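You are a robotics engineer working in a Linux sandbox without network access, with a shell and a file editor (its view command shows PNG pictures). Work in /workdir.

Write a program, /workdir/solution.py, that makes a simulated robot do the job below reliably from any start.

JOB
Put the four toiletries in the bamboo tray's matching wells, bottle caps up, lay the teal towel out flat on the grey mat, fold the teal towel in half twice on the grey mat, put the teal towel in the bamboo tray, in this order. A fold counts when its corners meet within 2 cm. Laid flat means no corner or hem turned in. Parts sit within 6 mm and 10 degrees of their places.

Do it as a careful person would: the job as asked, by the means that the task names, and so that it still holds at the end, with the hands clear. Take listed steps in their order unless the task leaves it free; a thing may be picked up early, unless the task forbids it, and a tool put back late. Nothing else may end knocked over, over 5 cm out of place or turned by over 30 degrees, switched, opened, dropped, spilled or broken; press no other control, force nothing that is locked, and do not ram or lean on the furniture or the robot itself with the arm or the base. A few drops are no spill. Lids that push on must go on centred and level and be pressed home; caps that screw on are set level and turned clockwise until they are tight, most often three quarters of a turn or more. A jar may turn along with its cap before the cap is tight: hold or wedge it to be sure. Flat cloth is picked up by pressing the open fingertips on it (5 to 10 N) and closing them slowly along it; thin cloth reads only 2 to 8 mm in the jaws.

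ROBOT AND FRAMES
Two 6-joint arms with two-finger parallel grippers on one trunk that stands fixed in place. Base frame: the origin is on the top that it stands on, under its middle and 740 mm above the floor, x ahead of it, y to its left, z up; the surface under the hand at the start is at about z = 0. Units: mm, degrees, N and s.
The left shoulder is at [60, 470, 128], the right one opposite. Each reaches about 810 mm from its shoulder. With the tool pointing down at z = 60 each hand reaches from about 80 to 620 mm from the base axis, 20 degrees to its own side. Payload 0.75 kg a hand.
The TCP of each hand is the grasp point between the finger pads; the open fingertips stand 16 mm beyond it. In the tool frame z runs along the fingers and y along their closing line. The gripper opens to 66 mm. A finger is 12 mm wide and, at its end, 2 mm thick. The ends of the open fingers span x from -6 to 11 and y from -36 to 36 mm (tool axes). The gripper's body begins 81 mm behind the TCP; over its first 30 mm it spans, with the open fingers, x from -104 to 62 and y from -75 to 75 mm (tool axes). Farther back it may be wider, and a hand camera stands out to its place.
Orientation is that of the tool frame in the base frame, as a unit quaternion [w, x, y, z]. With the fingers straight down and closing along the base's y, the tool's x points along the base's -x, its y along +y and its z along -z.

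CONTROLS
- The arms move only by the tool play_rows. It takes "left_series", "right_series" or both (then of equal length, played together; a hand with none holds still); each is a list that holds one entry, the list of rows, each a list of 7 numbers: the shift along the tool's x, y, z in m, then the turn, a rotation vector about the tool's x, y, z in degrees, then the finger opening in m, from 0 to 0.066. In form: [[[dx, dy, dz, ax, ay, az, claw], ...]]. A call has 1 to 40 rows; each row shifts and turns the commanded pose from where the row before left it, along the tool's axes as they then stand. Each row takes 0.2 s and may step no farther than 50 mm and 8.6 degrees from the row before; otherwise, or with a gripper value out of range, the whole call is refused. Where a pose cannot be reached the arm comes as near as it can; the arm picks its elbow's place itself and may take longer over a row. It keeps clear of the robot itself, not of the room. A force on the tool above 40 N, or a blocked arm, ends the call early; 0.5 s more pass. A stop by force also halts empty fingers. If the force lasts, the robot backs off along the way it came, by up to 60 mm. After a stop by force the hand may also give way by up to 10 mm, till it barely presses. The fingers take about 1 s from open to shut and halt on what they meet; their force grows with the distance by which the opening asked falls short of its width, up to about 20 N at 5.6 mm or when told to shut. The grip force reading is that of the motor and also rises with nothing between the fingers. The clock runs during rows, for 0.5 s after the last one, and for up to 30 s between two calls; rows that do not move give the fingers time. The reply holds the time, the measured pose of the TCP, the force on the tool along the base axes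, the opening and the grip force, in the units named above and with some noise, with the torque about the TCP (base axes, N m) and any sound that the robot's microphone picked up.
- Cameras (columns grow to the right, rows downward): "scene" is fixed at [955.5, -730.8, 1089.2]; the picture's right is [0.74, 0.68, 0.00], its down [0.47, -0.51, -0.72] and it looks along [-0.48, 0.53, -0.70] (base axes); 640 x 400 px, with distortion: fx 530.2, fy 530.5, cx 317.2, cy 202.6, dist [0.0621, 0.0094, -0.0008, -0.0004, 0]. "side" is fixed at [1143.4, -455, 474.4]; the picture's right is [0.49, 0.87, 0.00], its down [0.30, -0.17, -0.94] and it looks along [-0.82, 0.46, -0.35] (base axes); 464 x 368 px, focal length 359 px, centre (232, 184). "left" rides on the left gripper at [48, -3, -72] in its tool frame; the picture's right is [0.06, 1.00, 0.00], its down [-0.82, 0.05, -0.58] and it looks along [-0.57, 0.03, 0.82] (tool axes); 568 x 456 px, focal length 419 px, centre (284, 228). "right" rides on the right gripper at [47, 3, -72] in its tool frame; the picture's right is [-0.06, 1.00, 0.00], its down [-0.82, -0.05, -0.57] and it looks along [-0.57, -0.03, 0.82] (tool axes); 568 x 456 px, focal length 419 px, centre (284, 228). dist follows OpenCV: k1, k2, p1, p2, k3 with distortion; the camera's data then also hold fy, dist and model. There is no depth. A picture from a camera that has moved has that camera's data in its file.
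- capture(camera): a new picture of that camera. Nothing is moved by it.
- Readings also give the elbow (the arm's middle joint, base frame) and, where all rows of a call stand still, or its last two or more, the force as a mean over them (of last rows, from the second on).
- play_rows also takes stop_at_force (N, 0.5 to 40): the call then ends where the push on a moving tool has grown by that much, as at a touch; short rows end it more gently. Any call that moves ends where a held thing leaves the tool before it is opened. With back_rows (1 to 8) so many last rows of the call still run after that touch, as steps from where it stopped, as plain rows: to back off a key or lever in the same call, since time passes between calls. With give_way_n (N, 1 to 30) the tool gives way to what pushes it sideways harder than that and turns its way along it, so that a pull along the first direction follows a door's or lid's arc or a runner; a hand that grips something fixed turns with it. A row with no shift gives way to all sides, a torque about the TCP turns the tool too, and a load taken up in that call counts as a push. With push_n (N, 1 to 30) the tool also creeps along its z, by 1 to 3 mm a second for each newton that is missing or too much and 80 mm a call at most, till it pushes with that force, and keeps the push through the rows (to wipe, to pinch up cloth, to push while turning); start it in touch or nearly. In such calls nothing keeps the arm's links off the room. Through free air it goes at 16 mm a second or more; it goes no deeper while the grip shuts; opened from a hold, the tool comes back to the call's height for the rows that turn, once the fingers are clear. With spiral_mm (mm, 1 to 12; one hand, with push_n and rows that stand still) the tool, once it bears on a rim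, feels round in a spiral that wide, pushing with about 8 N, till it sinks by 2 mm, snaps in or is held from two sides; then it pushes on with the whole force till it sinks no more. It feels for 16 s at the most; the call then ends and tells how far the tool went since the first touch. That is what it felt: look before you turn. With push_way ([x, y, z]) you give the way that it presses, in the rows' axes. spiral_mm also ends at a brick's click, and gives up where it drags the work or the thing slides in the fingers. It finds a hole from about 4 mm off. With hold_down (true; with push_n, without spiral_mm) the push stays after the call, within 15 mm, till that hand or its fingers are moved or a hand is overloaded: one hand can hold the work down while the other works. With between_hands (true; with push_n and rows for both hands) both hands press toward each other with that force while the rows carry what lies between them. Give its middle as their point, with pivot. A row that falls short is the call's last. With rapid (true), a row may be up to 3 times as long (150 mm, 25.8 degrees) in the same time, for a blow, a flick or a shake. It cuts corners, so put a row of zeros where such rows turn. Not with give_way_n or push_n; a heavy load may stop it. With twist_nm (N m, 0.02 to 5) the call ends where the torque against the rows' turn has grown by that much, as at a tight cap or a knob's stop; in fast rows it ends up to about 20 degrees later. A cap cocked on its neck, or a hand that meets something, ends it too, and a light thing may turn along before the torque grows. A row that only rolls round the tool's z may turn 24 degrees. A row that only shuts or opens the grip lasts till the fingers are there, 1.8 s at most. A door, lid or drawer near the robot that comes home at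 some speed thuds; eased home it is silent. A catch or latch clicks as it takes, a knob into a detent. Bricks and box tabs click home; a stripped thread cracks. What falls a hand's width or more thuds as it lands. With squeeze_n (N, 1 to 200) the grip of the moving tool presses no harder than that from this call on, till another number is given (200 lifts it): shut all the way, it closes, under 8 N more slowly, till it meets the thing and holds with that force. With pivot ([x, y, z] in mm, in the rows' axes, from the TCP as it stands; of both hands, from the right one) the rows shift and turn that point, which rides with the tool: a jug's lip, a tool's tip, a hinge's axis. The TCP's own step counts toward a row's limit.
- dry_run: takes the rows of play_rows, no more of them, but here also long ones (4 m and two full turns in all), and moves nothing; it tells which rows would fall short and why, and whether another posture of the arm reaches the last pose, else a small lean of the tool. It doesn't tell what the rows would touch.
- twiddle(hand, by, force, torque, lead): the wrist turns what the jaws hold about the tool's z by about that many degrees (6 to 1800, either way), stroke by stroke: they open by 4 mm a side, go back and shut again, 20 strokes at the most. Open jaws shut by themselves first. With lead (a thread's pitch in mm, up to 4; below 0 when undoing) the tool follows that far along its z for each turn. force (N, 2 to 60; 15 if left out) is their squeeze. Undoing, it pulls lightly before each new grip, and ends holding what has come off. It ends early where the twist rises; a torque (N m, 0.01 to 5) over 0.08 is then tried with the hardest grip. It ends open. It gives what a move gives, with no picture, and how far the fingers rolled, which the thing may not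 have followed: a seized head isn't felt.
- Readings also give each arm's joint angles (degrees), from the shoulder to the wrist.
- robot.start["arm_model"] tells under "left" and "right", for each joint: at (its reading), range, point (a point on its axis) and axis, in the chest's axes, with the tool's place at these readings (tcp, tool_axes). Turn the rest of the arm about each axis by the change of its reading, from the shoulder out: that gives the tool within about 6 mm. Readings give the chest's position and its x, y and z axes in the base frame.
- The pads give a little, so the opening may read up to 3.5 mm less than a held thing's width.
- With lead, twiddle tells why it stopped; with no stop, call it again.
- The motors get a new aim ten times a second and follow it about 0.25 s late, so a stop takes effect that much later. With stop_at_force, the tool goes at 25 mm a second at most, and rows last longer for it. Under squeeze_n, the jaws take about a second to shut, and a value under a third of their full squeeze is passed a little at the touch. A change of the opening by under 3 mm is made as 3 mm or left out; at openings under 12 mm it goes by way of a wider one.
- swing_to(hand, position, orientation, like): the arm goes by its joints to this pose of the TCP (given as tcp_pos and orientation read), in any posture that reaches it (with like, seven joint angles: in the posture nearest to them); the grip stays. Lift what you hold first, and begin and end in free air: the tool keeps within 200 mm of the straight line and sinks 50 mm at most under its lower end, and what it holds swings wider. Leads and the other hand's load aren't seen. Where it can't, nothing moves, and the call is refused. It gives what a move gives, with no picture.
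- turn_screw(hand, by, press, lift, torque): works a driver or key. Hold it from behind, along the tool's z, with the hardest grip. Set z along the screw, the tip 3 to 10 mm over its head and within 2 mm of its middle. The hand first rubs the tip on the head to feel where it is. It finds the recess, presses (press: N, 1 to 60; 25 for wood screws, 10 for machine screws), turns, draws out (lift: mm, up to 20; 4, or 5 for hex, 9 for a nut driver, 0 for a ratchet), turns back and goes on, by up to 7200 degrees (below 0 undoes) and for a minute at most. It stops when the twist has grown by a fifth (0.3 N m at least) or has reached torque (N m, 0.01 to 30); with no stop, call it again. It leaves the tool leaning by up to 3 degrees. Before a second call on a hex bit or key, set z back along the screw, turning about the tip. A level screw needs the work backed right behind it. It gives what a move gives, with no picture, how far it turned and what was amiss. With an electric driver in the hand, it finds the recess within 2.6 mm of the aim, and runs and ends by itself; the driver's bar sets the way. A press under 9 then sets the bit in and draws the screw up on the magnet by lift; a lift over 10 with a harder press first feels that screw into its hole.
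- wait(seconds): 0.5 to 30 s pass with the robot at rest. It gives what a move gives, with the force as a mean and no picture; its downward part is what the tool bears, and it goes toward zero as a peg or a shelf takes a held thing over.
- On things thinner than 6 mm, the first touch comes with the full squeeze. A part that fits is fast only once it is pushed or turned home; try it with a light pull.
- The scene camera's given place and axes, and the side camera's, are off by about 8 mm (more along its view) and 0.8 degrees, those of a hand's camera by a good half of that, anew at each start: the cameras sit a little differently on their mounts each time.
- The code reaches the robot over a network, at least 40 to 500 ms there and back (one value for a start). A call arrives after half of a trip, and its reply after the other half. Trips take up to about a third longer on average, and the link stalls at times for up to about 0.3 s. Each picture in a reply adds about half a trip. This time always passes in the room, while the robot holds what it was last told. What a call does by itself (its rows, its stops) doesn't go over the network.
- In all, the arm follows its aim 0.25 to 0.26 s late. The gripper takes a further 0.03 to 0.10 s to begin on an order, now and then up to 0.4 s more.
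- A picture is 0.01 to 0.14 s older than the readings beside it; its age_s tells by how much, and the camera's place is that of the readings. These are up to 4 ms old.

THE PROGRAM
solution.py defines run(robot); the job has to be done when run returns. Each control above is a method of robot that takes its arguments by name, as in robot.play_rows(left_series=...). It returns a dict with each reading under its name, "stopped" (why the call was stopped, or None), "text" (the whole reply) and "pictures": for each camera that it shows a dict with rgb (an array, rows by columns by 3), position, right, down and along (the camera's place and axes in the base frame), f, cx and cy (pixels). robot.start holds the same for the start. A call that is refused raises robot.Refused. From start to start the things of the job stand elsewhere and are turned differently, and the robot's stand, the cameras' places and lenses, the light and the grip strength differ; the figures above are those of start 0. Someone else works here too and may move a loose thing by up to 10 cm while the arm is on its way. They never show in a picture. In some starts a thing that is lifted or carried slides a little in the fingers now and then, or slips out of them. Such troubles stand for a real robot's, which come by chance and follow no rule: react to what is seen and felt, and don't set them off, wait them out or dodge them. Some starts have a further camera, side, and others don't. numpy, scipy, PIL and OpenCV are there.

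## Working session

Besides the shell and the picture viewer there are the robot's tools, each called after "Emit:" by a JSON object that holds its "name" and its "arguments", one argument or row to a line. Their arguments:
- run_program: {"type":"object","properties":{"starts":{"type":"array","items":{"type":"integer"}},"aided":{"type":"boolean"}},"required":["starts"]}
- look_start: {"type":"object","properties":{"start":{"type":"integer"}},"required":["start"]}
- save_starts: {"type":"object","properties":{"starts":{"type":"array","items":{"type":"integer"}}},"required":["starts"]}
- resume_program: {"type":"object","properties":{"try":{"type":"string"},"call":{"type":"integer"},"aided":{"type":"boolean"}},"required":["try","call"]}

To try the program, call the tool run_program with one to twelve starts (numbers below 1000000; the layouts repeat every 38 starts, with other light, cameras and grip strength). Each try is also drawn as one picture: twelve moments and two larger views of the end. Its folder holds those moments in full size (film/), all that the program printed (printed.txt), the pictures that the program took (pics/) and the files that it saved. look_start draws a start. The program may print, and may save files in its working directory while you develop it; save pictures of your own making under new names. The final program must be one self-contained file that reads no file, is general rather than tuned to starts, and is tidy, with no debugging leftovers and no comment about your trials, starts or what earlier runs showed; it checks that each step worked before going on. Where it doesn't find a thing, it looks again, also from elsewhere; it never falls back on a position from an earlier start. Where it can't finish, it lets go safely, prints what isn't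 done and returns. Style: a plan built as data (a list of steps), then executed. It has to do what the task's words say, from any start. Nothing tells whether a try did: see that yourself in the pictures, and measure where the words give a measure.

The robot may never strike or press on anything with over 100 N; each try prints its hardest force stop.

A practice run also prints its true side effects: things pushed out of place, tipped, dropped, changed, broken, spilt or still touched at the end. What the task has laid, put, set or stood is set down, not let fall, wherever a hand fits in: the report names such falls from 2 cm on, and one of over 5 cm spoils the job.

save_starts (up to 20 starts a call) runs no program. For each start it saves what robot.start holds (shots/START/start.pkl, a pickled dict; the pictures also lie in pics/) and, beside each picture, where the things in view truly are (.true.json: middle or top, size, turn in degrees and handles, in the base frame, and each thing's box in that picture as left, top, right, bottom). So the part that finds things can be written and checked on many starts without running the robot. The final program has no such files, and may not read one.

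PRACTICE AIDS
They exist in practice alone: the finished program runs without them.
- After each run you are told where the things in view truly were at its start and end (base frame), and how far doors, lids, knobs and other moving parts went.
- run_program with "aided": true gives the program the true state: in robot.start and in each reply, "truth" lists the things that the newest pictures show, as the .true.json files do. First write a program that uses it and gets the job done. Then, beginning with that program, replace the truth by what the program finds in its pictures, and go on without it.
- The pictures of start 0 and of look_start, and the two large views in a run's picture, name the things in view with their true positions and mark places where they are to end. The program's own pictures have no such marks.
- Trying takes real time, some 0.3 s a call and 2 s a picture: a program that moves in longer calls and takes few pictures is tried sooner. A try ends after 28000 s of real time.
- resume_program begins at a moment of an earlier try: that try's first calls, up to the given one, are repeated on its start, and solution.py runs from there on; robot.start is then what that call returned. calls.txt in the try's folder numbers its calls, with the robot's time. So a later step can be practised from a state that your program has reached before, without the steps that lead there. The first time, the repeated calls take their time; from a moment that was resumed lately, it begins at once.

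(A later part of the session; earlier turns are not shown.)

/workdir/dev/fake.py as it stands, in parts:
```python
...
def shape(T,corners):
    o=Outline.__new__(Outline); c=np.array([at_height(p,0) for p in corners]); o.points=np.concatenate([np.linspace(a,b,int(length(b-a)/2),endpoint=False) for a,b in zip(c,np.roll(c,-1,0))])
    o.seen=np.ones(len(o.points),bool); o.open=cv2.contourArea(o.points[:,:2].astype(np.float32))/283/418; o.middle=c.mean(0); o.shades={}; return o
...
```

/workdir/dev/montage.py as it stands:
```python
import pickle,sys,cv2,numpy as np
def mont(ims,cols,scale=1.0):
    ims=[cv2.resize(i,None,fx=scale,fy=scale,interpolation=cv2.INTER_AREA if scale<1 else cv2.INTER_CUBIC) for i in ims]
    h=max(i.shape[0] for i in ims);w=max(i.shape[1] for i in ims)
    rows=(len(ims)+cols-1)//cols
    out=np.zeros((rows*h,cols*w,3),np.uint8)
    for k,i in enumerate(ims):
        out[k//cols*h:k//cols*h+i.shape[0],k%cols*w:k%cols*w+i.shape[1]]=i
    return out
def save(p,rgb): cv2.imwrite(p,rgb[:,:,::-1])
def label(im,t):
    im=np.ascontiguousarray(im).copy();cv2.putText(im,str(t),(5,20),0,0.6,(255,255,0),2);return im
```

```bash
cd /workdir; cat src/80_cloth.py; cat src/85_towel.py
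```

```text
# ---------------------------------------------------------------- handling cloth

PINCH_PUSH = 7.0
PINCH_BEARING = 9.0, 19.0  # as read, with the joints' friction
LEAST_GAP = 2.0
CORNER_INSET = 38.0
# For one, two and four layers: the pinch's inset from the hem, its height, opening and tilt, and the least gap of a hold.
HEM_PINCHES = {1: (15, 1, 44, 0, LEAST_GAP), 2: (17, 2, 48, 7, 4.0), 4: (22, 7, 59, 14, 7.5)}
SCOOP_TILT, SCOOP_OPENING = 16.0, 25.0
SHAKE = [-50, 50, -50, 50, -50, 0]  # in time with the swing of the hanging towel
SIDE = {"left": 1, "right": -1}
REST = {"left": [290, 440, 220], "right": [220, -440, 220]}


@dataclass
class Pinch:
    """Where the fingertips come down, the heading across their closing line, and how wide they stand."""
    point: np.ndarray
    yaw: float
    opening: float
    tilt: tuple = (0.0, 0.0, 0.0)  # a rotation vector that sets one finger lower
    play: tuple = (0,)  # by how much the yaw may be off
    later: list = ()  # stations that the hand has to take with this hold


def corner_pinch(corner, later=()):
    """A pinch across a corner's bisector; its yaw points out of the cloth."""
    return Pinch(corner.point + CORNER_INSET * corner.inward, heading(-corner.inward), 50.0, play=(0, -15, 15, -30, 30), later=later)


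def tip_pinch(corner, later):
    """A pinch along a corner's bisector, from which the cloth hangs as a flat sheet."""
    return Pinch(corner.point + 34 * corner.inward, heading(-corner.inward) + 90, 44.0, play=(0, -15, 15, -30, 30), later=later)


def hem_pinch(hem, inward, layers):
    """A pinch with one finger just outside a point on a hem, set a little lower, and the other on the cloth."""
    inset, height, opening, tilt, _ = HEM_PINCHES[layers]
    across = np.cross(inward, UP)
    return Pinch(hem + inset * inward + UP * height, heading(across), opening, tilt * across)


@dataclass
class Move:
    """Pinches, each with its later stations; the towel may be shaken at the first of these and hangs at rest at the second."""
    pinches: dict
    way: int = 0
    shake: bool = False
    most_gap: float = OPEN


class Hands:
    """Pinches, carries and lets go of cloth. A station is (fingertips' position, yaw of the pinch[, tilt of the tool])."""

    def __init__(self, rig, survey, toiletries):
        self.rig, self.survey, self.toiletries, self.arms = rig, survey, toiletries, rig.arms
        self.holds = {}  # for each hand that holds cloth, how far the tool's yaw is from its pinch's
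        self.least_gap = LEAST_GAP

    @property
    def free(self):
        return [hand for hand in HANDS if hand not in self.holds]

    def tool_at(self, hand, station, offset):
        position, yaw, *tilt = station
        return self.arms[hand].leant(position, turn(np.sum(tilt + [np.zeros(3)], axis=0)) @ pointing(yaw + offset))

    def room(self, tool):
        """How far the hand, but for its fingertips, is from the toiletries, the tray and the wall."""
        points = hand_points(50)
        return clearance(carry(tool, points[points[:, 2] < -35]), self.toiletries.things, self.survey.tray)

    def best_hold(self, hand, pinch):
        """The tool's pose for a pinch and its yaw's offset: with a level closing line, and free to go on to the later stations."""
        arm, options = self.arms[hand], []
        for flip, play in itertools.product((0, 180), pinch.play):
            try:
                later = [self.tool_at(hand, station, flip + play) for station in pinch.later]
            except Failed:
                continue
            for lean in sorted(range(-36, 37, 6), key=abs):
                wanted = turn(pinch.tilt) @ pointing(pinch.yaw + flip + play, lean)
                try:
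                    tool = arm.leant(pinch.point, wanted, most=8)
                except Failed:
                    continue
                rolls = np.degrees([arm.solve(each)[5] for each in [tool] + later])
                room = min(self.room(each) for each in [tool] + later)
                if room > 2 and np.abs(np.diff(rolls)).max(initial=0) < 170:
                    cost = (0.3 * abs(lean) + 170 * abs(tool[2, 1] - wanted[2, 1]) + 0.3 * abs(play) + 0.03 * np.abs(rolls).max()
                            + max(0, np.abs(rolls).max() - 150) + max(0, 15 - room))
                    options.append((cost, tool, flip + play))
        if not options:
            raise Failed(f"the {hand} hand cannot take the towel at {pinch.point.round()}")
        return min(options, key=lambda option: option[0])[1:]

    def can_take(self, pinches):
        """Whether the hands reach some pinches and their later stations without meeting."""
        try:
            ways = {hand: itertools.repeat(self.rest(hand)) for hand in HANDS}
            for hand, pinch in pinches.items():
                tool, offset = self.best_hold(hand, pinch)
                ways[hand] = [tool] + [self.tool_at(hand, station, offset) for station in pinch.later]
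        except Failed:
            return False
        return all(self.rig.room_between({hand: self.arms[hand].solve(tool) for hand, tool in zip(HANDS, tools)}) > 12
                   for tools in zip(*ways.values()))

    def rest(self, hand):
        """Where a hand keeps out of the other's way and out of the scene camera's view of the mat."""
        return self.arms[hand].leant(REST[hand], pointing())

    def move(self, ways, **options):
        stopped = self.rig.move(ways, **options)
        if stopped:
            raise Failed(stopped)

    def travel(self, goals, openings):
        """Takes the empty hands to poses or to their rest, over the towel and the toiletries, and wide of each other while they turn."""
        goals = {hand: goals[hand] if hand in goals else self.rest(hand) for hand in self.free}
        rooms = [self.rig.room_between(joints) for joints in ({}, {hand: self.arms[hand].solve(goal) for hand, goal in goals.items()})]
        ways = {}
        for hand, goal in goals.items():
            arm = self.arms[hand]
            wide = [shifted(tool, [0, SIDE[hand] * max(0, 140 - room) / 2, 0]) for tool, room in zip((arm.pose, goal), rooms)]
            ways[hand] = [arm.raised(tool, max(OVER_THINGS, (tool @ TIP)[2, 3])) for tool in (arm.pose, *wide, goal)] + [goal]
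        if ways:
            self.move(ways, speed=230, openings=openings, rest=1)

    def take(self, pinches, layers=1):
        """Presses the open fingertips on the cloth, closes them slowly, lifts them a little and checks that they hold it."""
        holds = {hand: self.best_hold(hand, pinch) for hand, pinch in pinches.items()}
        tools = {hand: tool for hand, (tool, _) in holds.items()}
        note("pinch", *[f"{hand} {(tool @ TIP)[:3, 3].round()} {tool[:3, 2].round(2)} {holds[hand][1]}" for hand, tool in tools.items()])

        def over(height):
            return {hand: self.arms[hand].raised(tool, (tool @ TIP)[2, 3] + height) for hand, tool in tools.items()}

        self.travel(over(40), {hand: pinch.opening for hand, pinch in pinches.items()})
        self.move(over(12), speed=80)
        self.holds.update({hand: offset for hand, (_, offset) in holds.items()})
        self.move(tools, speed=40, push=PINCH_PUSH, rest=1)
        note("pressed", *[self.arms[hand].pose[:3, 3] - tool[:3, 3] for hand, tool in tools.items()])
        for hand in tools:
            if layers == 4:
                self.scoop(hand, pinches[hand])
            self.shut(hand)
        self.move(over(18), speed=60)
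        note("gaps", *[self.arms[hand].gap for hand in tools])
        self.least_gap = HEM_PINCHES[layers][-1]
        self.check_holds()

    def bear_down(self, hand):
        """Presses anew, and harder each time, until the fingertips bear on the cloth as they should."""
        arm = self.arms[hand]
        for push in PINCH_PUSH * np.array([1, 1.6, 2.2]):
            if arm.gap < 14 or PINCH_BEARING[0] < arm.bearing < (PINCH_BEARING[1] if push == PINCH_PUSH else np.inf):
                break
            self.rig.press([hand], push)

    def scoop(self, hand, pinch):
        """Tilts the hand further as it closes, so that the outer finger stays on the mat and gets under the lowest layer."""
        arm = self.arms[hand]
        self.bear_down(hand)
        note("scoop", arm.tip[:3, 3] - pinch.point, arm.bearing)
        tip = pose(turn(SCOOP_TILT * unit(pinch.tilt)) @ arm.tip[:3, :3], arm.tip[:3, 3] + 3 * np.cross(UP, unit(pinch.tilt)))
        if self.rig.move({hand: tip @ inverse(TIP)}, push=arm.push or PINCH_PUSH, openings={hand: SCOOP_OPENING}):
            arm.opening = min(OPEN, arm.gap)
        note("scooped", arm.tip[:3, 3] - pinch.point, arm.bearing, arm.gap)

    def shut(self, hand):
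        """Closes the fingers along the cloth, going on where its giving way ends a call early."""
        arm = self.arms[hand]
        for _ in range(5):
            self.bear_down(hand)
            note("shut", hand, arm.gap, arm.bearing)
            stopped = arm.opening > 16 and self.rig.grip({hand: 12}, (arm.opening - 12) / 40)
            if not (stopped or self.rig.grip({hand: 0})):
                return
            arm.opening = min(OPEN, arm.gap)
        raise Failed("the fingers do not close on the towel")

    def check_holds(self):
        for hand in self.holds:
            if self.arms[hand].gap < self.least_gap:
                raise Failed(f"the {hand} hand has no hold on the towel")

    def lead(self, stations, speed=120.0):
        """Carries the cloth through stations, as many for each hand, and checks that it is still held."""
        self.move({hand: [self.tool_at(hand, station, self.holds[hand]) for station in way] for hand, way in stations.items()}, speed=speed, rest=1)
        self.check_holds()

    def hang_and_lay(self, move):
        self.take(move.pinches)
        if any(self.arms[hand].gap > move.most_gap for hand in move.pinches):
            raise Failed("the fingers hold more than one layer")
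        ways = {}
        for hand, pinch in move.pinches.items():
            arm, (position, yaw, *_) = self.arms[hand], pinch.later[0]
            roll = arm.solve(self.tool_at(hand, pinch.later[0], self.holds[hand]))[5] - arm.joints[5]
            turned = wrapped(yaw - pinch.yaw + arm.sense * np.degrees(roll)) - arm.sense * np.degrees(roll)  # the way that the wrist can go
            ways[hand] = [(at_height((pinch.point + position) / 2, 0.55 * position[2]), yaw - turned / 2), (position, yaw)]
        self.lead(ways, speed=150)
        if move.shake:
            self.lead({hand: [(np.add(position, [swing, 0, 0]), yaw) for swing in SHAKE] for hand, (_, (position, yaw)) in ways.items()}, speed=235)
        self.lead({hand: pinch.later[1:2] for hand, pinch in move.pinches.items()})
        self.rig.robot.wait(seconds=0.5)
        note("hanging", truth_now(self.rig))
        self.lead({hand: pinch.later[2:] for hand, pinch in move.pinches.items()})
        self.let_go(list(move.pinches), away=(20 * move.way, 0, 0))

    def let_go(self, hands, opening=40.0, away=(0.0, 0.0, 0.0)):
        """Opens the fingers, draws them out of the cloth and lifts them."""
        self.rig.grip({hand: opening for hand in hands}, 0.4)
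        ways = {}
        for hand in hands:
            self.holds.pop(hand)
            arm = self.arms[hand]
            out = arm.raised(shifted(arm.pose, away), arm.tip[2, 3] + 35)
            ways[hand] = [out, arm.raised(out, max(OVER_THINGS, arm.tip[2, 3] + 50))]
        self.move(ways, speed=80)

    def put_down(self):
        """Lowers whatever the hands still hold onto the table, well clear of the tray, and lets go of it."""
        holding = [hand for hand in self.holds if self.arms[hand].gap >= LEAST_GAP and self.arms[hand].tip[2, 3] > 45]
        empty = [hand for hand in self.holds if hand not in holding]
        if empty:
            self.let_go(empty, OPEN)
        if holding:
            self.travel({}, {})
            ways = {}
            for hand in holding:
                arm = self.arms[hand]
                spot = np.clip(arm.tip[:3, 3], [280, -450, 0], [460, self.survey.mat_place[1] + (60 if len(holding) == 1 else 200), 400])
                ways[hand] = [arm.leant(at_height(spot, z), pointing(heading(-arm.pose[:3, 0]))) for z in (spot[2], 30)]
            self.rig.move(ways, speed=120)
            self.let_go(holding, OPEN)

    def strip(self, hand):
        """Frees a finger on which the cloth has caught: over the mat, it rises until the cloth's weight pulls it off."""
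        self.holds[hand] = 0
        self.travel({}, {})
        self.holds.pop(hand)
        spots = [self.survey.mat[:3, 3] + [-50 + swing, SIDE[hand] * 30, z] for swing, z in [(0, 250), (0, 400)] + [(swing, 400) for swing in SHAKE]]
        self.move({hand: [self.arms[hand].leant(spot, pointing()) for spot in spots]}, speed=200)


# ---------------------------------------------------------------- laying out, folding and packing the towel

DRAW_OUT = [([265, 30, 470], 30), ([240, 110, 505], 30), ([277, -15, 395], 30), ([353, -265, 170], 15), ([385, -370, 62], 15), ([402, -425, 20], 15)]
FETCH = [(-100, 170, 540), (-60, 20, 500), (-50, -40, 300), (20, 20, 25)]  # from the mat's middle
FIRST_ARC = [(0.15, 65, 0), (0.5, 95, 0), (0.82, 70, 0), (1, 22, 20)]  # share of the way, height, tilt
SECOND_ARC = [(0.1, 80, 2), (0.3, 135, 6), (0.5, 150, 10), (0.7, 125, 14), (0.87, 75, 17), (1, 30, 20)]
# The folded towel is carried near the corner where all four meet, and hangs aslant from there. Each station has the fingertips' place
# from the middle of the towel as it lies, with x toward the second fold, then the hand's tilt about y and its slant about x.
HANG_UP = [(-30, -16, 110, 0, 15), (35, 19, 260, 0, 29), (35, 19, 300, 0, 29)]
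LAY_DOWN = [(104, 9, 300, 0, 29), (104, 9, 230, 0, 29), (103, 9, 168, 0, 29), (-24, -32, 80, 25, 12), (-53, -41, 56, 35, 3), (-56, -42, 30, 40, 0)]
BAY_VIEW = (-70, 30, 280, 0, -15)
SHORT_OF_CORNER = {"left": 30, "right": 31}  # where a hand lets go in the first fold, for the hem to come down on the lower one
MOST_SETBACK = 18.0


class Towel:
    """Lays the towel out on the mat, folds it and puts it in the tray."""

    def __init__(self, rig, survey, toiletries):
        self.rig, self.survey, self.toiletries, self.arms = rig, survey, toiletries, rig.arms
        self.hands = Hands(rig, survey, toiletries)
        self.views = []  # how the towel was seen since it was last touched
        self.last = Move({})  # the last move that was made to open it up
        self.failed = []  # the moves that have failed since
        self.widest, self.spreads = 0.0, []  # how far spreading has opened the towel, and which ways it was spread since to no gain
        self.overshoot = 0.0  # how far the last fold has laid the upper corners beyond the lower ones

    # ------------------------------------------------------------ looking

    def look(self):
        """Views from the scene camera and from the free hands, which go to where they see the towel best."""
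        try:
            points = Outline([self.rig.look("scene")], things=self.toiletries.things).points
        except Failed:
            points = carry(self.survey.mat, [[-140, -450, 0], [140, 400, 0]])
        x = np.clip(points[:, 0].min() - 20, 170, 330)
        ys = {"left": np.clip(points[:, 1].max() - 80, 100, 500), "right": np.clip(points[:, 1].min() + 80, -500, -160)}
        free = self.hands.free
        self.hands.travel({hand: self.arms[hand].leant([x, ys[hand], 250], pointing()) for hand in free}, {hand: OPEN for hand in free})
        scene = self.rig.look("scene")
        for hand in free:
            below = scene.project(self.arms[hand].tip[:3, 3] + box_points([-30, -40, -70], [30, 40, -20], 10))
            note("caught?", hand, np.mean((scene.at(tealness(scene), below) > TEAL) & scene.inside(below))) if np.any(scene.at(tealness(scene), below) > TEAL) else 0
            if np.mean((scene.at(tealness(scene), below) > TEAL) & scene.inside(below)) > 0.15 and not self.hands.holds:
                self.hands.strip(hand)
                raise Failed("the towel has caught on a finger")
        return [scene] + [self.rig.look(hand) for hand in free]

    def outline(self, z=LAYER / 2):
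        note("look", truth_note(Outline(self.__dict__.__setitem__("views", self.look()) or self.views, things=self.toiletries.things))) if not self.views else 0
        self.views = self.views or self.look()
        return Outline(self.views, z, self.toiletries.things)

    def outline_to_act_on(self, z=LAYER / 2):
        outline, self.views = self.outline(z), []
        return outline

    @property
    def bay(self):
        return self.survey.tray @ pose(np.eye(3), at_height(TOWEL_BAY, 0))

    def is_flat(self):
        outline = self.outline()
        return outline.open > 0.93 and outline.is_oblong((265, 301), (400, 436), 20, 16) and outline.lies_within(self.survey.mat, MAT_SIZE)

    def is_folded_once(self):
        return self.outline(LAYER).is_oblong((122, 150), (400, 434), 16, 20) and self.overshoot < 6

    def is_folded_twice(self):
        outline = self.outline(2 * LAYER)
        note("setback", outline.setback(outline.quad()[0][3], 25)) if outline.open < 0.33 else 0
        return (outline.lies_within(self.survey.mat, MAT_SIZE) and outline.is_oblong((126, 162), (182, 220), 18, 28)
                and self.overshoot < 17 and outline.setback(outline.quad()[0][3], 25) < MOST_SETBACK)

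    def is_packed(self):
        outline = self.outline(TRAY_FLOOR + 2 * LAYER)
        note("setback in tray", outline.setback(outline.quad()[0][0], 30), outline.lies_within(self.bay, np.add(TOWEL_BAY_SIZE, 10))) if outline.middle[1] > self.survey.mat_place[1] + 250 else 0
        return (outline.lies_within(self.bay, np.add(TOWEL_BAY_SIZE, 10)) and outline.is_oblong((168, 228), (120, 168), 20, 32)
                and outline.setback(outline.quad()[0][0], 30) < MOST_SETBACK)

    # ------------------------------------------------------------ laying it flat

    def open_up(self):
        """Makes the most promising move that the hands can reach toward laying the towel flat on the mat."""
        outline = self.outline_to_act_on()
        if outline.open > self.widest + (0.03 if outline.open > 0.85 else 0.08):
            self.widest, self.spreads = outline.open, []
        moves = [move for _, move in sorted([*self.by_long_edge(outline), *self.by_diagonal(outline)], key=lambda pair: -pair[0])]
        moves += [*self.by_corner(outline), *self.by_fetching(outline)]
        move = next((move for most in (2, 4) for move in moves if self.failures(move) < most and self.hands.can_take(move.pinches)), None)
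        if move is None:
            raise Failed("the towel is out of reach")
        note("MOVE", f"spread{move.way}" if move.way else "diagonal" if len(move.pinches) == 2 else "draw" if "right" in move.pinches else "fetch")
        self.failed.append(move)
        self.hands.hang_and_lay(move)
        self.last, self.failed = move, []
        self.widest, self.spreads = (self.widest, self.spreads + [move.way]) if move.way else (0, [])

    def failures(self, move):
        """How often the same move has just failed."""
        return sum(all(length(pinch.point - other.pinches[hand].point) < 25 for hand, pinch in move.pinches.items())
                   for other in self.failed if other.pinches.keys() == move.pinches.keys())

    def by_long_edge(self, outline):
        """Moves, with their promise, that hang the towel up by an uncovered long edge and spread it on the mat."""
        after_diagonal = len(self.last.pinches) == 2 and not self.last.way
        for left, right in itertools.permutations([corner for corner in outline.corners() if corner.angle < 128], 2):
            chord = left.point - right.point
            square = [corner.square and (corner.edges @ unit(way * chord)).max() > 0.88 for corner, way in ((left, -1), (right, 1))]
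            if not ((315 if outline.open > 0.7 else 365) < length(chord) < 440 and chord[1] > 0 and any(square)):
                continue
            if all(square) and length(chord) < 375:
                square = [abs(a.angle - 90) < abs(b.angle - 90) for a, b in ((left, right), (right, left))]
            move, share = self.spread(outline, (left, right), square), outline.edge_share(left.point, right.point)
            note("edge", left.point[:2], right.point[:2], [round(c.angle) for c in (left, right)], [int(f) for f in square], move.way, share)
            if share > (0.5 if after_diagonal else 0.7) and self.spreads.count(move.way) < (3 if outline.open > 0.88 else 1):
                odd = abs(length(chord) - TOWEL_SIZE[1]) / 200 + min(abs(corner.angle - 90) for corner in (left, right)) / 40
                yield share + 0.3 * sum(square) - 0.3 * (move.way == self.last.way) - odd, move

    def spread(self, outline, corners, square):
        """The move that spreads the towel by the edge between a left and a right corner, away from the robot (way 1) or toward it."""
        leftward, missing = unit(corners[0].point - corners[1].point), TOWEL_SIZE[1] - length(corners[0].point - corners[1].point)
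        way = int(np.sign(np.cross(leftward, outline.middle - corners[0].point)[2]))
        slack = np.clip(missing, 0, 15) * (missing < 45)
        x, y = self.survey.mat_place[:2]
        end = x - 10 + way * (TOWEL_SIZE[0] / 2 - 20)
        start = min(end - way * 340, 560)
        path = [(350, 310, 0), (start, 300, 0), (start + 10 * way, 262, 0), (end - 60 * way, 35, 15), (end, 8, 20)]
        pinches = {}
        for hand, corner, free, other in zip(HANDS, corners, square, square[::-1]):
            if free or outline.open > 0.68:
                pinch, yaw = hem_pinch(*outline.hem(corner, -SIDE[hand] * leftward, 22 if free else 50), 1), 90 * way
            else:
                pinch, yaw = corner_pinch(corner), SIDE[hand] * (90 - 45 * way)
            inset = SIDE[hand] * (corner.point - pinch.point) @ leftward + (missing - slack) * (0.5 if free == other else other)
            pinch.later = [([x, y + SIDE[hand] * (TOWEL_SIZE[1] / 2 - inset), z], yaw, [0, way * tilt, 0]) for x, z, tilt in path]
            pinches[hand] = pinch
        return Move(pinches, way, shake=outline.open < 0.88)

    def by_diagonal(self, outline):
        """Moves, with their promise, that hang the drawn-out towel up by two opposite corners, so that the other two come to lie free."""
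        y = self.survey.mat_place[1] - 50
        for left, right in itertools.permutations(outline.corners(), 2):
            chord = left.point - right.point
            if length(chord) > 455 and chord[1] > 0 and len(self.last.pinches) < 2:
                apart = min(length(chord), length(TOWEL_SIZE)) - CORNER_INSET * (right.inward - left.inward) @ unit(chord) - 4
                path = [(300, 300), (160, 300), (450, 40), (500, 12)]
                pinches = {hand: corner_pinch(corner, [([x, y + SIDE[hand] * apart / 2, z], SIDE[hand] * 90) for x, z in path])
                           for hand, corner in zip(HANDS, (left, right))}
                yield length(chord) / 380 - 0.5 * (outline.open > 0.68), Move(pinches)

    def by_corner(self, outline):
        """Moves that hang the towel from one corner and draw it out at full length, so that a true corner trails."""
        def promise(corner):
            drawn = length(corner.point - DRAW_OUT[-1][0]) if len(self.last.pinches) == 1 else 0
            return 0.15 * drawn - abs(corner.angle - 85) - 3 * corner.blunt

        corners = sorted(outline.corners(widest=160), key=promise, reverse=True)
        choosy = len(self.failed) < 2
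        moves = [Move({"right": tip_pinch(corner, DRAW_OUT)}, most_gap=7 if choosy else OPEN) for corner in corners]
        return sorted(moves, key=lambda move: choosy and self.failures(move))

    def by_fetching(self, outline):
        """Moves that lift the towel over the toiletries onto the mat. Held near its middle, it hangs the least far down."""
        for point in sorted([outline.middle, *(outline.middle + outline.points[::20]) / 2], key=outline.depth, reverse=True):
            later = [(spot, 0) for spot in [at_height(point, FETCH[0][2]), *self.survey.mat[:3, 3] + FETCH]]
            yield Move({"left": Pinch(at_height(point, TRAY_FLOOR + 3 * LAYER), 0, 56.0, play=(0, -45, 45, 90), later=later)})

    # ------------------------------------------------------------ folding and packing

    def arc(self, start, end, pinch, heights):
        """Stations over which a hem is turned over from start to end, with the fingers pointing ever more back at the fold."""
        across = np.cross(unit(at_height(end - start, 0)), UP)
        turned = wrapped(heading(across) - pinch.yaw)
        return [(at_height(start + share * (end - start), z), pinch.yaw + share * turned, pinch.tilt, -tilt * across) for share, z, tilt in heights]

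    def fold_along(self):
        """Lays the far long edge on the near one, with a hand at either end. Pinching drags the towel a little, so they look again on the way."""
        near_right, far_right, far_left, near_left = (corner.point for corner in self.outline_to_act_on().quad()[0])
        leftward = unit(far_left + near_left - far_right - near_right)
        inward = np.cross(UP, leftward)
        pinches = {"left": hem_pinch(far_left - 20 * leftward, inward, 1), "right": hem_pinch(far_right + 20 * leftward, inward, 1)}

        corners = {}

        def aim(hand, corner):
            corners[hand], end = corner, corner + (8 - 20 * SIDE[hand]) * leftward - SHORT_OF_CORNER[hand] * inward
            pinches[hand].later = self.arc(pinches[hand].point, end, pinches[hand], FIRST_ARC)

        for hand, near in zip(HANDS, (near_left, near_right)):
            corner = (near_left + near_right + SIDE[hand] * TOWEL_SIZE[1] * leftward) / 2
            aim(hand, corner + ((near - corner) @ inward - 17) * inward)
        self.hands.take(pinches)
        outward = {hand: -SIDE[hand] * 12 * inward for hand in HANDS}  # a lean that brings the near corner into the hand's view
        self.hands.lead({hand: pinch.later[:-2] + [(*pinch.later[-2], outward[hand])] for hand, pinch in pinches.items()}, speed=100)
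        for hand in HANDS:
            aim(hand, Outline([self.rig.look(hand)]).corner_near(corners[hand]))
            note("near", hand, corners[hand][:2], tw() and np.array(tw()["own_corners"]).astype(int).tolist())
        self.hands.lead({hand: pinch.later[-1:] for hand, pinch in pinches.items()}, speed=60)
        note("held", truth_now(self.rig), *[self.arms[hand].tip[:3, 3] for hand in HANDS])
        self.hands.let_go(HANDS, 40, 15 * inward)
        near_right, _, _, near_left = self.outline(LAYER).quad()[0]
        self.overshoot = max((near.point - corners[hand]) @ inward for hand, near in zip(HANDS, (near_left, near_right)))
        note("overshoot", *[(near.point - corners[hand]) @ inward for hand, near in zip(HANDS, (near_left, near_right))])

    def fold_across(self):
        """Draws the strip to the right, till its left end is within the right hand's reach, and lays its right end on that."""
        near_right, _, _, near_left = (corner.point for corner in self.outline_to_act_on(LAYER).quad()[0])
        inward = unit(near_left - near_right)
        aside = 68 * np.cross(inward, UP)
        pinch = hem_pinch(near_right + aside, inward, 2)
        drawn = max(20, near_left[1] - 60) * inward
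        start = at_height(pinch.point - drawn, 25)
        pinch.later = self.arc(start, near_left - drawn + aside - 48 * inward, pinch, SECOND_ARC)
        self.hands.take({"right": pinch}, layers=2)
        self.hands.lead({"right": [(start, pinch.yaw, pinch.tilt)]}, speed=80)
        near_left = self.outline_to_act_on(LAYER).farthest(inward - unit(aside))
        self.hands.travel({}, {})
        inward = unit(at_height(near_left + aside - start, 0))
        stations = self.arc(start, near_left + 70 * np.cross(inward, UP) - 31 * inward, pinch, SECOND_ARC)
        self.hands.lead({"right": stations[:-1]}, speed=100)
        self.hands.lead({"right": stations[-1:]}, speed=60)
        note("held", truth_now(self.rig), self.arms["right"].tip[:3, 3], near_left)
        self.hands.let_go(["right"], 44, 18 * inward)
        self.overshoot = length(self.outline(2 * LAYER).quad()[0][3].point - near_left)
        note("overshoot", self.overshoot)

    def pack(self):
        """Hangs the folded towel by its open end and lays it down in the tray's bay, the fold first."""
        self.toiletries.look_round([WELLS_VIEW, BAY_VIEW])
        self.views = []
        outline = self.outline_to_act_on(2 * LAYER)
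        near_right, far_right, far_left, near_left = outline.quad()[0]
        inward = unit(near_right.point + far_right.point - near_left.point - far_left.point)
        pinch = hem_pinch(outline.hem(near_left, far_left.point - near_left.point, 28)[0], inward, 4)
        lying = flat_pose(*near_left.point[:2], heading(inward)) @ flat_pose(102, 70, 0)
        pinch.later = [(carry(frame, [x, y, z]), heading(-frame[:3, 1]), frame[:3, :3] @ [slant, -tilt, 0])
                       for frame, way in ((lying, HANG_UP), (self.bay, LAY_DOWN)) for x, y, z, tilt, slant in way]
        if not self.hands.can_take({"left": pinch}):
            self.open_up()
            raise Failed("the folded towel lay out of reach")
        self.hands.take({"left": pinch}, layers=4)
        self.hands.lead({"left": pinch.later[:5]}, speed=100)
        self.rig.robot.wait(seconds=0.5)
        note("hanging", truth_now(self.rig))
        self.hands.lead({"left": pinch.later[5:]}, speed=70)
        note("held", truth_now(self.rig))
        self.hands.let_go(["left"], 50, -15 * self.bay[:3, 0])
        self.views = self.look() + [self.toiletries.look_from(*BAY_VIEW)]
```

```bash
cd /workdir; awk '{printf "%s %s %s | ", $1,$2,substr($4,1,4)} NR%10==0{print ""}' runs/042_start1049/calls.txt | sed -n 10,30p; ls runs/042_start1049/pics | grep png | tr '\n' ' '; cat dev/shots.py
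```

```text
91 142.7 play | 92 144.0 play | 93 144.2 capt | 94 148.5 play | 95 148.7 capt | 96 150.4 play | 97 152.7 play | 98 154.2 play | 99 156.2 play | 100 160.6 play | 
101 160.8 capt | 102 162.6 play | 103 162.8 capt | 104 164.5 play | 105 165.8 play | 106 167.1 play | 107 168.8 play | 108 169.0 capt | 109 170.6 play | 110 173.0 play | 
111 174.9 play | 112 176.2 play | 113 176.4 capt | 114 176.7 capt | 115 179.0 play | 116 179.2 capt | 117 179.5 capt | 118 179.8 capt | 119 185.6 play | 120 186.9 play | 
121 188.7 play | 122 190.2 play | 123 192.5 play | 124 192.7 capt | 125 195.8 play | 126 196.0 capt | 127 196.3 capt | 128 196.6 capt | 129 205.6 play | 130 206.9 play | 
131 208.9 play | 132 211.2 play | 133 212.7 play | 134 214.1 play | 135 221.1 play | 136 223.0 play | 137 224.2 wait | 138 231.6 play | 139 233.1 play | 140 235.2 play | 
141 235.4 capt | 142 238.5 play | 143 238.7 capt | 144 239.0 capt | 145 239.3 capt | 146 246.4 play | 147 247.7 play | 148 249.9 play | 149 252.7 play | 150 258.4 play | 
151 259.5 play | 152 260.6 play | 153 264.0 play | 154 265.1 play | 155 266.4 play | 156 270.4 play | 157 274.5 play | 158 277.4 play | 159 278.6 wait | 160 283.2 play | 
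161 289.3 play | 162 291.6 play | 163 291.8 capt | 164 296.1 play | 165 296.3 capt | 166 296.6 capt | 167 296.9 capt | 168 302.5 play | 169 304.0 play | 170 305.7 play | 
171 308.3 play | 172 314.0 play | 173 315.1 play | 174 316.2 play | 175 317.3 play | 176 319.2 play | 177 320.3 play | 178 321.7 play | 179 325.1 play | 180 329.2 play | 
181 331.8 play | 182 332.9 wait | 183 338.1 play | 184 339.6 play | 185 341.9 play | 186 342.1 capt | 187 346.4 play | 188 346.6 capt | 189 346.9 capt | 190 347.2 capt | 
191 352.6 play | 192 353.9 play | 193 355.4 play | 194 356.5 play | 195 357.6 play | 196 360.2 play | 197 361.7 play | 198 364.3 play | 199 365.8 play | 200 367.1 play | 
201 370.5 play | 202 370.6 capt | 203 371.0 capt | 204 373.6 play | 205 375.7 play | 206 377.8 play | 207 378.0 capt | 208 382.3 play | 209 382.4 capt | 210 382.8 capt | 
211 383.0 capt | 212 392.4 play | 213 394.3 play | 214 395.8 play | 215 398.5 play | 216 399.6 play | 217 400.9 play | 218 402.8 play | 219 404.9 play | 220 405.1 capt | 
221 412.8 play | 222 413.0 capt | 223 413.3 capt | 224 413.6 capt | 225 418.9 play | 226 420.2 play | 227 421.8 play | 228 422.9 play | 229 425.4 play | 230 430.5 play | 
231 431.8 play | 232 436.9 play | 233 438.9 play | 234 440.1 wait | 235 447.4 play | 236 448.9 play | 237 451.0 play | 238 451.2 capt | 239 454.1 play | 240 454.2 capt | 
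241 454.6 capt | 242 454.8 capt | 243 464.7 play | 244 466.0 play | 245 467.5 play | 246 469.6 play | 247 470.7 play | 248 472.1 play | 249 479.8 play | 250 481.7 play | 
251 482.9 wait | 252 490.2 play | 253 491.7 play | 254 493.9 play | 255 494.0 capt | 256 496.9 play | 257 497.1 capt | 258 497.4 capt | 259 497.7 capt | 260 506.1 play | 
261 507.9 play | 262 509.4 play | 263 511.1 play | 264 512.2 play | 265 513.3 play | 266 515.3 play | 267 516.4 play | 268 517.7 play | 269 519.6 play | 270 521.7 play | 
271 521.9 capt | 272 528.4 play | 273 528.5 capt | 274 528.9 capt | 275 529.1 capt | 276 534.9 play | 277 536.2 play | 278 538.0 play | 279 539.0 play | 280 541.4 play | 
281 542.5 play | 282 543.6 play | 283 546.1 play | 284 547.7 play | 285 549.5 play | 286 553.0 play | 287 557.2 play | 288 559.7 play | 289 560.9 wait | 290 566.0 play | 
291 568.1 play | 292 570.4 play | 293 570.6 capt | 294 574.9 play | 295 575.0 capt | 296 575.4 capt | 297 575.7 capt | 298 582.0 play | 299 583.3 play | 300 585.0 play | 
000_left.png 000_right.png 000_scene.png 000_side.png 001_scene.png 003_left.png 004_right.png 007_left.png 008_right.png 010_left.png 011_right.png 014_left.png 015_right.png 018_left.png 019_right.png 021_left.png 022_right.png 025_left.png 026_right.png 030_left.png 033_left.png 035_left.png 037_left.png 040_left.png 043_left.png 051_left.png 053_left.png 059_left.png 065_left.png 068_left.png 076_left.png 078_left.png 084_left.png 090_left.png 093_left.png 100_left.png 102_left.png 108_left.png 114_left.png 117_left.png 124_left.png 126_left.png 131_left.png 137_left.png 138_scene.png 140_scene.png 141_left.png 142_right.png 149_scene.png 151_scene.png 152_left.png 153_right.png 169_scene.png 171_scene.png 172_left.png 173_right.png 194_scene.png 196_scene.png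 197_left.png 198_right.png 219_scene.png 221_scene.png 222_left.png 223_right.png 236_left.png 237_right.png 241_scene.png 243_scene.png 244_left.png 245_right.png 255_scene.png 257_scene.png 258_left.png 259_right.png 274_scene.png 276_scene.png 277_left.png 278_right.png 292_scene.png 294_scene.png 295_left.png 296_right.png 308_scene.png 310_scene.png 311_left.png 312_right.png 331_scene.png 333_scene.png 334_left.png 335_right.png 353_scene.png 355_scene.png 356_left.png 357_right.png 367_left.png 368_right.png 372_scene.png 374_scene.png 375_left.png 376_right.png 389_scene.png 391_scene.png 392_left.png 398_scene.png 400_scene.png 401_left.png 402_right.png 404_left.png 406_left.png 407_scene.png 409_scene.png 410_left.png 411_right.png 429_scene.png 431_scene.png 432_left.png 433_right.png 435_left.png 437_left.png 439_left.png 441_left.png 443_left.png 445_left.png import sys; sys.path.insert(0,'/workdir/dev')
from off import *
# usage: shots.py COLS run:call[,call..] ...
ims=[]
for a in sys.argv[2:]:
    run,cs=a.split(':'); L=readlog('/workdir/runs/'+run)
    for c in cs.split(','):
        n,kw,d=L[int(c)-0]
        for k in range(0,4):
            if L[int(c)+k][0]=='capture': n,kw,d=L[int(c)+k]; break
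        im=np.asarray(d['pictures'][kw['camera']]['rgb']); im=np.clip(im*1.3,0,255).astype(np.uint8)
        im=cv2.copyMakeBorder(im,0,456-im.shape[0],0,640-im.shape[1],0)
        ims.append(label(np.ascontiguousarray(im),f'{run[4:]} {c} {kw["camera"]}'))
save('/workdir/view/b.png',mont(ims,int(sys.argv[1]),1.0))
```

```bash
cd /workdir; python3 - <<'EOF'
import sys; sys.path.insert(0,'dev')
import cv2,numpy as np
from montage import mont,save,label
ims=[]
for f in ['140_scene','142_right','151_scene','153_right']:
    im=cv2.imread(f'runs/042_start1049/pics/{f}.png')[...,::-1]; im=np.clip(im*1.4,0,255).astype(np.uint8)
    im=cv2.copyMakeBorder(im,0,456-im.shape[0],0,640-im.shape[1],0); ims.append(label(np.ascontiguousarray(im),f))
save('/workdir/view/b.png',mont(ims,2,1.0))
EOF
grep -l STOP runs/03[3-9]*/dbg.txt runs/029*/dbg.txt | while read f; do echo $f; grep -B3 "STOP.*force" $f | cut -c1-220 | head -12; done 2>/dev/null | head -120; grep -h "force on the tool" runs/0{35,39,41,42}*/printed.txt | cut -c1-140
```

```text
runs/033_start1/dbg.txt
runs/033_start13/dbg.txt
runs/033_start15/dbg.txt
[952 1786s] look open 0.17 top 69.0 own [[394, 20, 12], [382, 59, 3], [393, -50, 5], [400, -52, 3]] seen [(286, 61, 54), (453, 85, 94), (458, -50, 94), (355, -40, 117)]
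[952 1786s] MOVE draw
[952 1786s] pinch right [432.  59.   0.] [-0.2  0.6 -0.8] -30
[955 1796s] STOP stopped in row 6 (right hand): the force on the tool passed its limit at 40 N (the readings are from after the stop); the commanded pose is now the measured one
runs/033_start17/dbg.txt
runs/033_start2/dbg.txt
[587 1116s] BACK lay the towel out flat on the mat
[587 1116s] MOVE fetch
[587 1116s] pinch left [254. 441.   6.] [ 0.  0. -1.] 180
[590 1126s] STOP stopped in row 4 (left hand): the force on the tool passed its limit at 40 N (the readings are from after the stop); the commanded pose is now the measured one
--
[597 1133s] look open 0.27 top 38.0 own [[245, 315, 21], [252, 311, 27], [238, 320, 9], [237, 320, 18]] seen [(458, 306, 55), (427, 467, 92), (241, 460, 94)]
[597 1133s] MOVE fetch
[597 1133s] pinch left [264. 435.   6.] [ 0.  0. -1.] 180
[600 1142s] STOP stopped in row 4 (left hand): the force on the tool passed its limit at 45 N (the readings are from after the stop); the commanded pose is now the measured one
--
[787 1502s] BACK lay the towel out flat on the mat
[787 1502s] MOVE fetch
runs/033_start24/dbg.txt
runs/033_start25/dbg.txt
runs/033_start33/dbg.txt
runs/033_start40/dbg.txt
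[655 1160s] BACK lay the towel out flat on the mat
[655 1160s] MOVE fetch
[655 1160s] pinch left [276. 338.   6.] [ 0.  0. -1.] 180
[658 1173s] STOP stopped in row 4 (left hand): the force on the tool passed its limit at 45 N (the readings are from after the stop); the commanded pose is now the measured one
--
[1108 1980s] BACK lay the towel out flat on the mat
[1108 1980s] MOVE fetch
[1108 1980s] pinch left [273. 448.   6.] [ 0.  0. -1.] 180
[1111 1989s] STOP stopped in row 4 (left hand): the force on the tool passed its limit at 41 N (the readings are from after the stop); the commanded pose is now the measured one
runs/033_start44/dbg.txt
runs/033_start47/dbg.txt
runs/033_start6/dbg.txt
runs/034_start10/dbg.txt
runs/034_start11/dbg.txt
runs/034_start14/dbg.txt
runs/034_start17/dbg.txt
runs/034_start19/dbg.txt
runs/034_start20/dbg.txt
runs/034_start21/dbg.txt
runs/034_start28/dbg.txt
runs/034_start3/dbg.txt
runs/034_start30/dbg.txt
runs/034_start9/dbg.txt
runs/035_start50/dbg.txt
[118 168s] look open 0.32 top 66.0 own [[341, -417, 3], [249, -453, 5], [346, -240, 3], [463, -390, 3]] seen [(197, -340, 53), (247, -453, 90), (461, -387, 91), (333, -244, 138)]
[118 168s] MOVE draw
[118 168s] pinch right [ 275. -433.    0.] [ 0.  0. -1.] 0
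[121 177s] STOP stopped in row 4 (right hand): the force on the tool passed its limit at 40 N (the readings are from after the stop); the commanded pose is now the measured one
runs/035_start51/dbg.txt
runs/035_start52/dbg.txt
runs/035_start53/dbg.txt
[350 685s] look open 0.2 top 80.0 own [[363, -29, 3], [375, 7, 3], [362, 62, 3], [385, 38, 16]] seen [(491, -56, 86), (468, 96, 93), (303, 96, 101), (364, -29, 103), (315, 28, 110)]
[350 685s] MOVE draw
[350 685s] pinch right [449.  67.   0.] [ 0.6  0.1 -0.8] 30
[353 699s] STOP stopped in row 7 (right hand): the force on the tool passed its limit at 40 N (the readings are from after the stop); the commanded pose is now the measured one
runs/035_start54/dbg.txt
runs/035_start55/dbg.txt
runs/035_start56/dbg.txt
runs/035_start57/dbg.txt
runs/035_start58/dbg.txt
runs/035_start59/dbg.txt
runs/035_start60/dbg.txt
runs/035_start61/dbg.txt
[118 170s] look open 0.34 top 67.0 own [[404, -452, 3], [308, -484, 8], [391, -258, 3], [525, -431, 3]] seen [(308, -480, 86), (526, -431, 92), (353, -255, 115)]
[118 170s] MOVE draw
[118 170s] pinch right [ 338. -464.    0.] [ 0.  0. -1.] 0
[121 179s] STOP stopped in row 4 (right hand): the force on the tool passed its limit at 40 N (the readings are from after the stop); the commanded pose is now the measured one
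runs/039_start62/dbg.txt
runs/039_start63/dbg.txt
runs/039_start64/dbg.txt
runs/039_start65/dbg.txt
runs/039_start66/dbg.txt
[131 192s] MOVE draw
[131 192s] pinch right [ 291. -407.    0.] [ 0.  0. -1.] 0
[134 205s] pressed [4.6 0.7 7.3]
[135 206s] STOP stopped in row 1 (right hand): the force on the tool passed its limit at 40 N (the readings are from after the stop); the commanded pose is now the measured one
runs/039_start67/dbg.txt
runs/039_start68/dbg.txt
runs/039_start69/dbg.txt
runs/039_start70/dbg.txt
runs/039_start71/dbg.txt
runs/039_start72/dbg.txt
runs/039_start73/dbg.txt
runs/029_start10/dbg.txt
runs/029_start11/dbg.txt
runs/029_start13/dbg.txt
runs/029_start14/dbg.txt
runs/029_start15/dbg.txt
runs/029_start17/dbg.txt
runs/029_start2/dbg.txt
runs/029_start24/dbg.txt
runs/029_start28/dbg.txt
runs/029_start3/dbg.txt
runs/029_start6/dbg.txt
runs/029_start9/dbg.txt
lay the towel out flat on the mat: stopped in row 4 (right hand): the force on the tool passed its limit at 40 N (the readings are from afte
lay the towel out flat on the mat: stopped in row 7 (right hand): the force on the tool passed its limit at 40 N (the readings are from afte
lay the towel out flat on the mat: stopped in row 4 (right hand): the force on the tool passed its limit at 40 N (the readings are from afte
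lay the towel out flat on the mat: stopped in row 5 (right hand): the force on the tool passed its limit at 40 N (the readings are from afte
```

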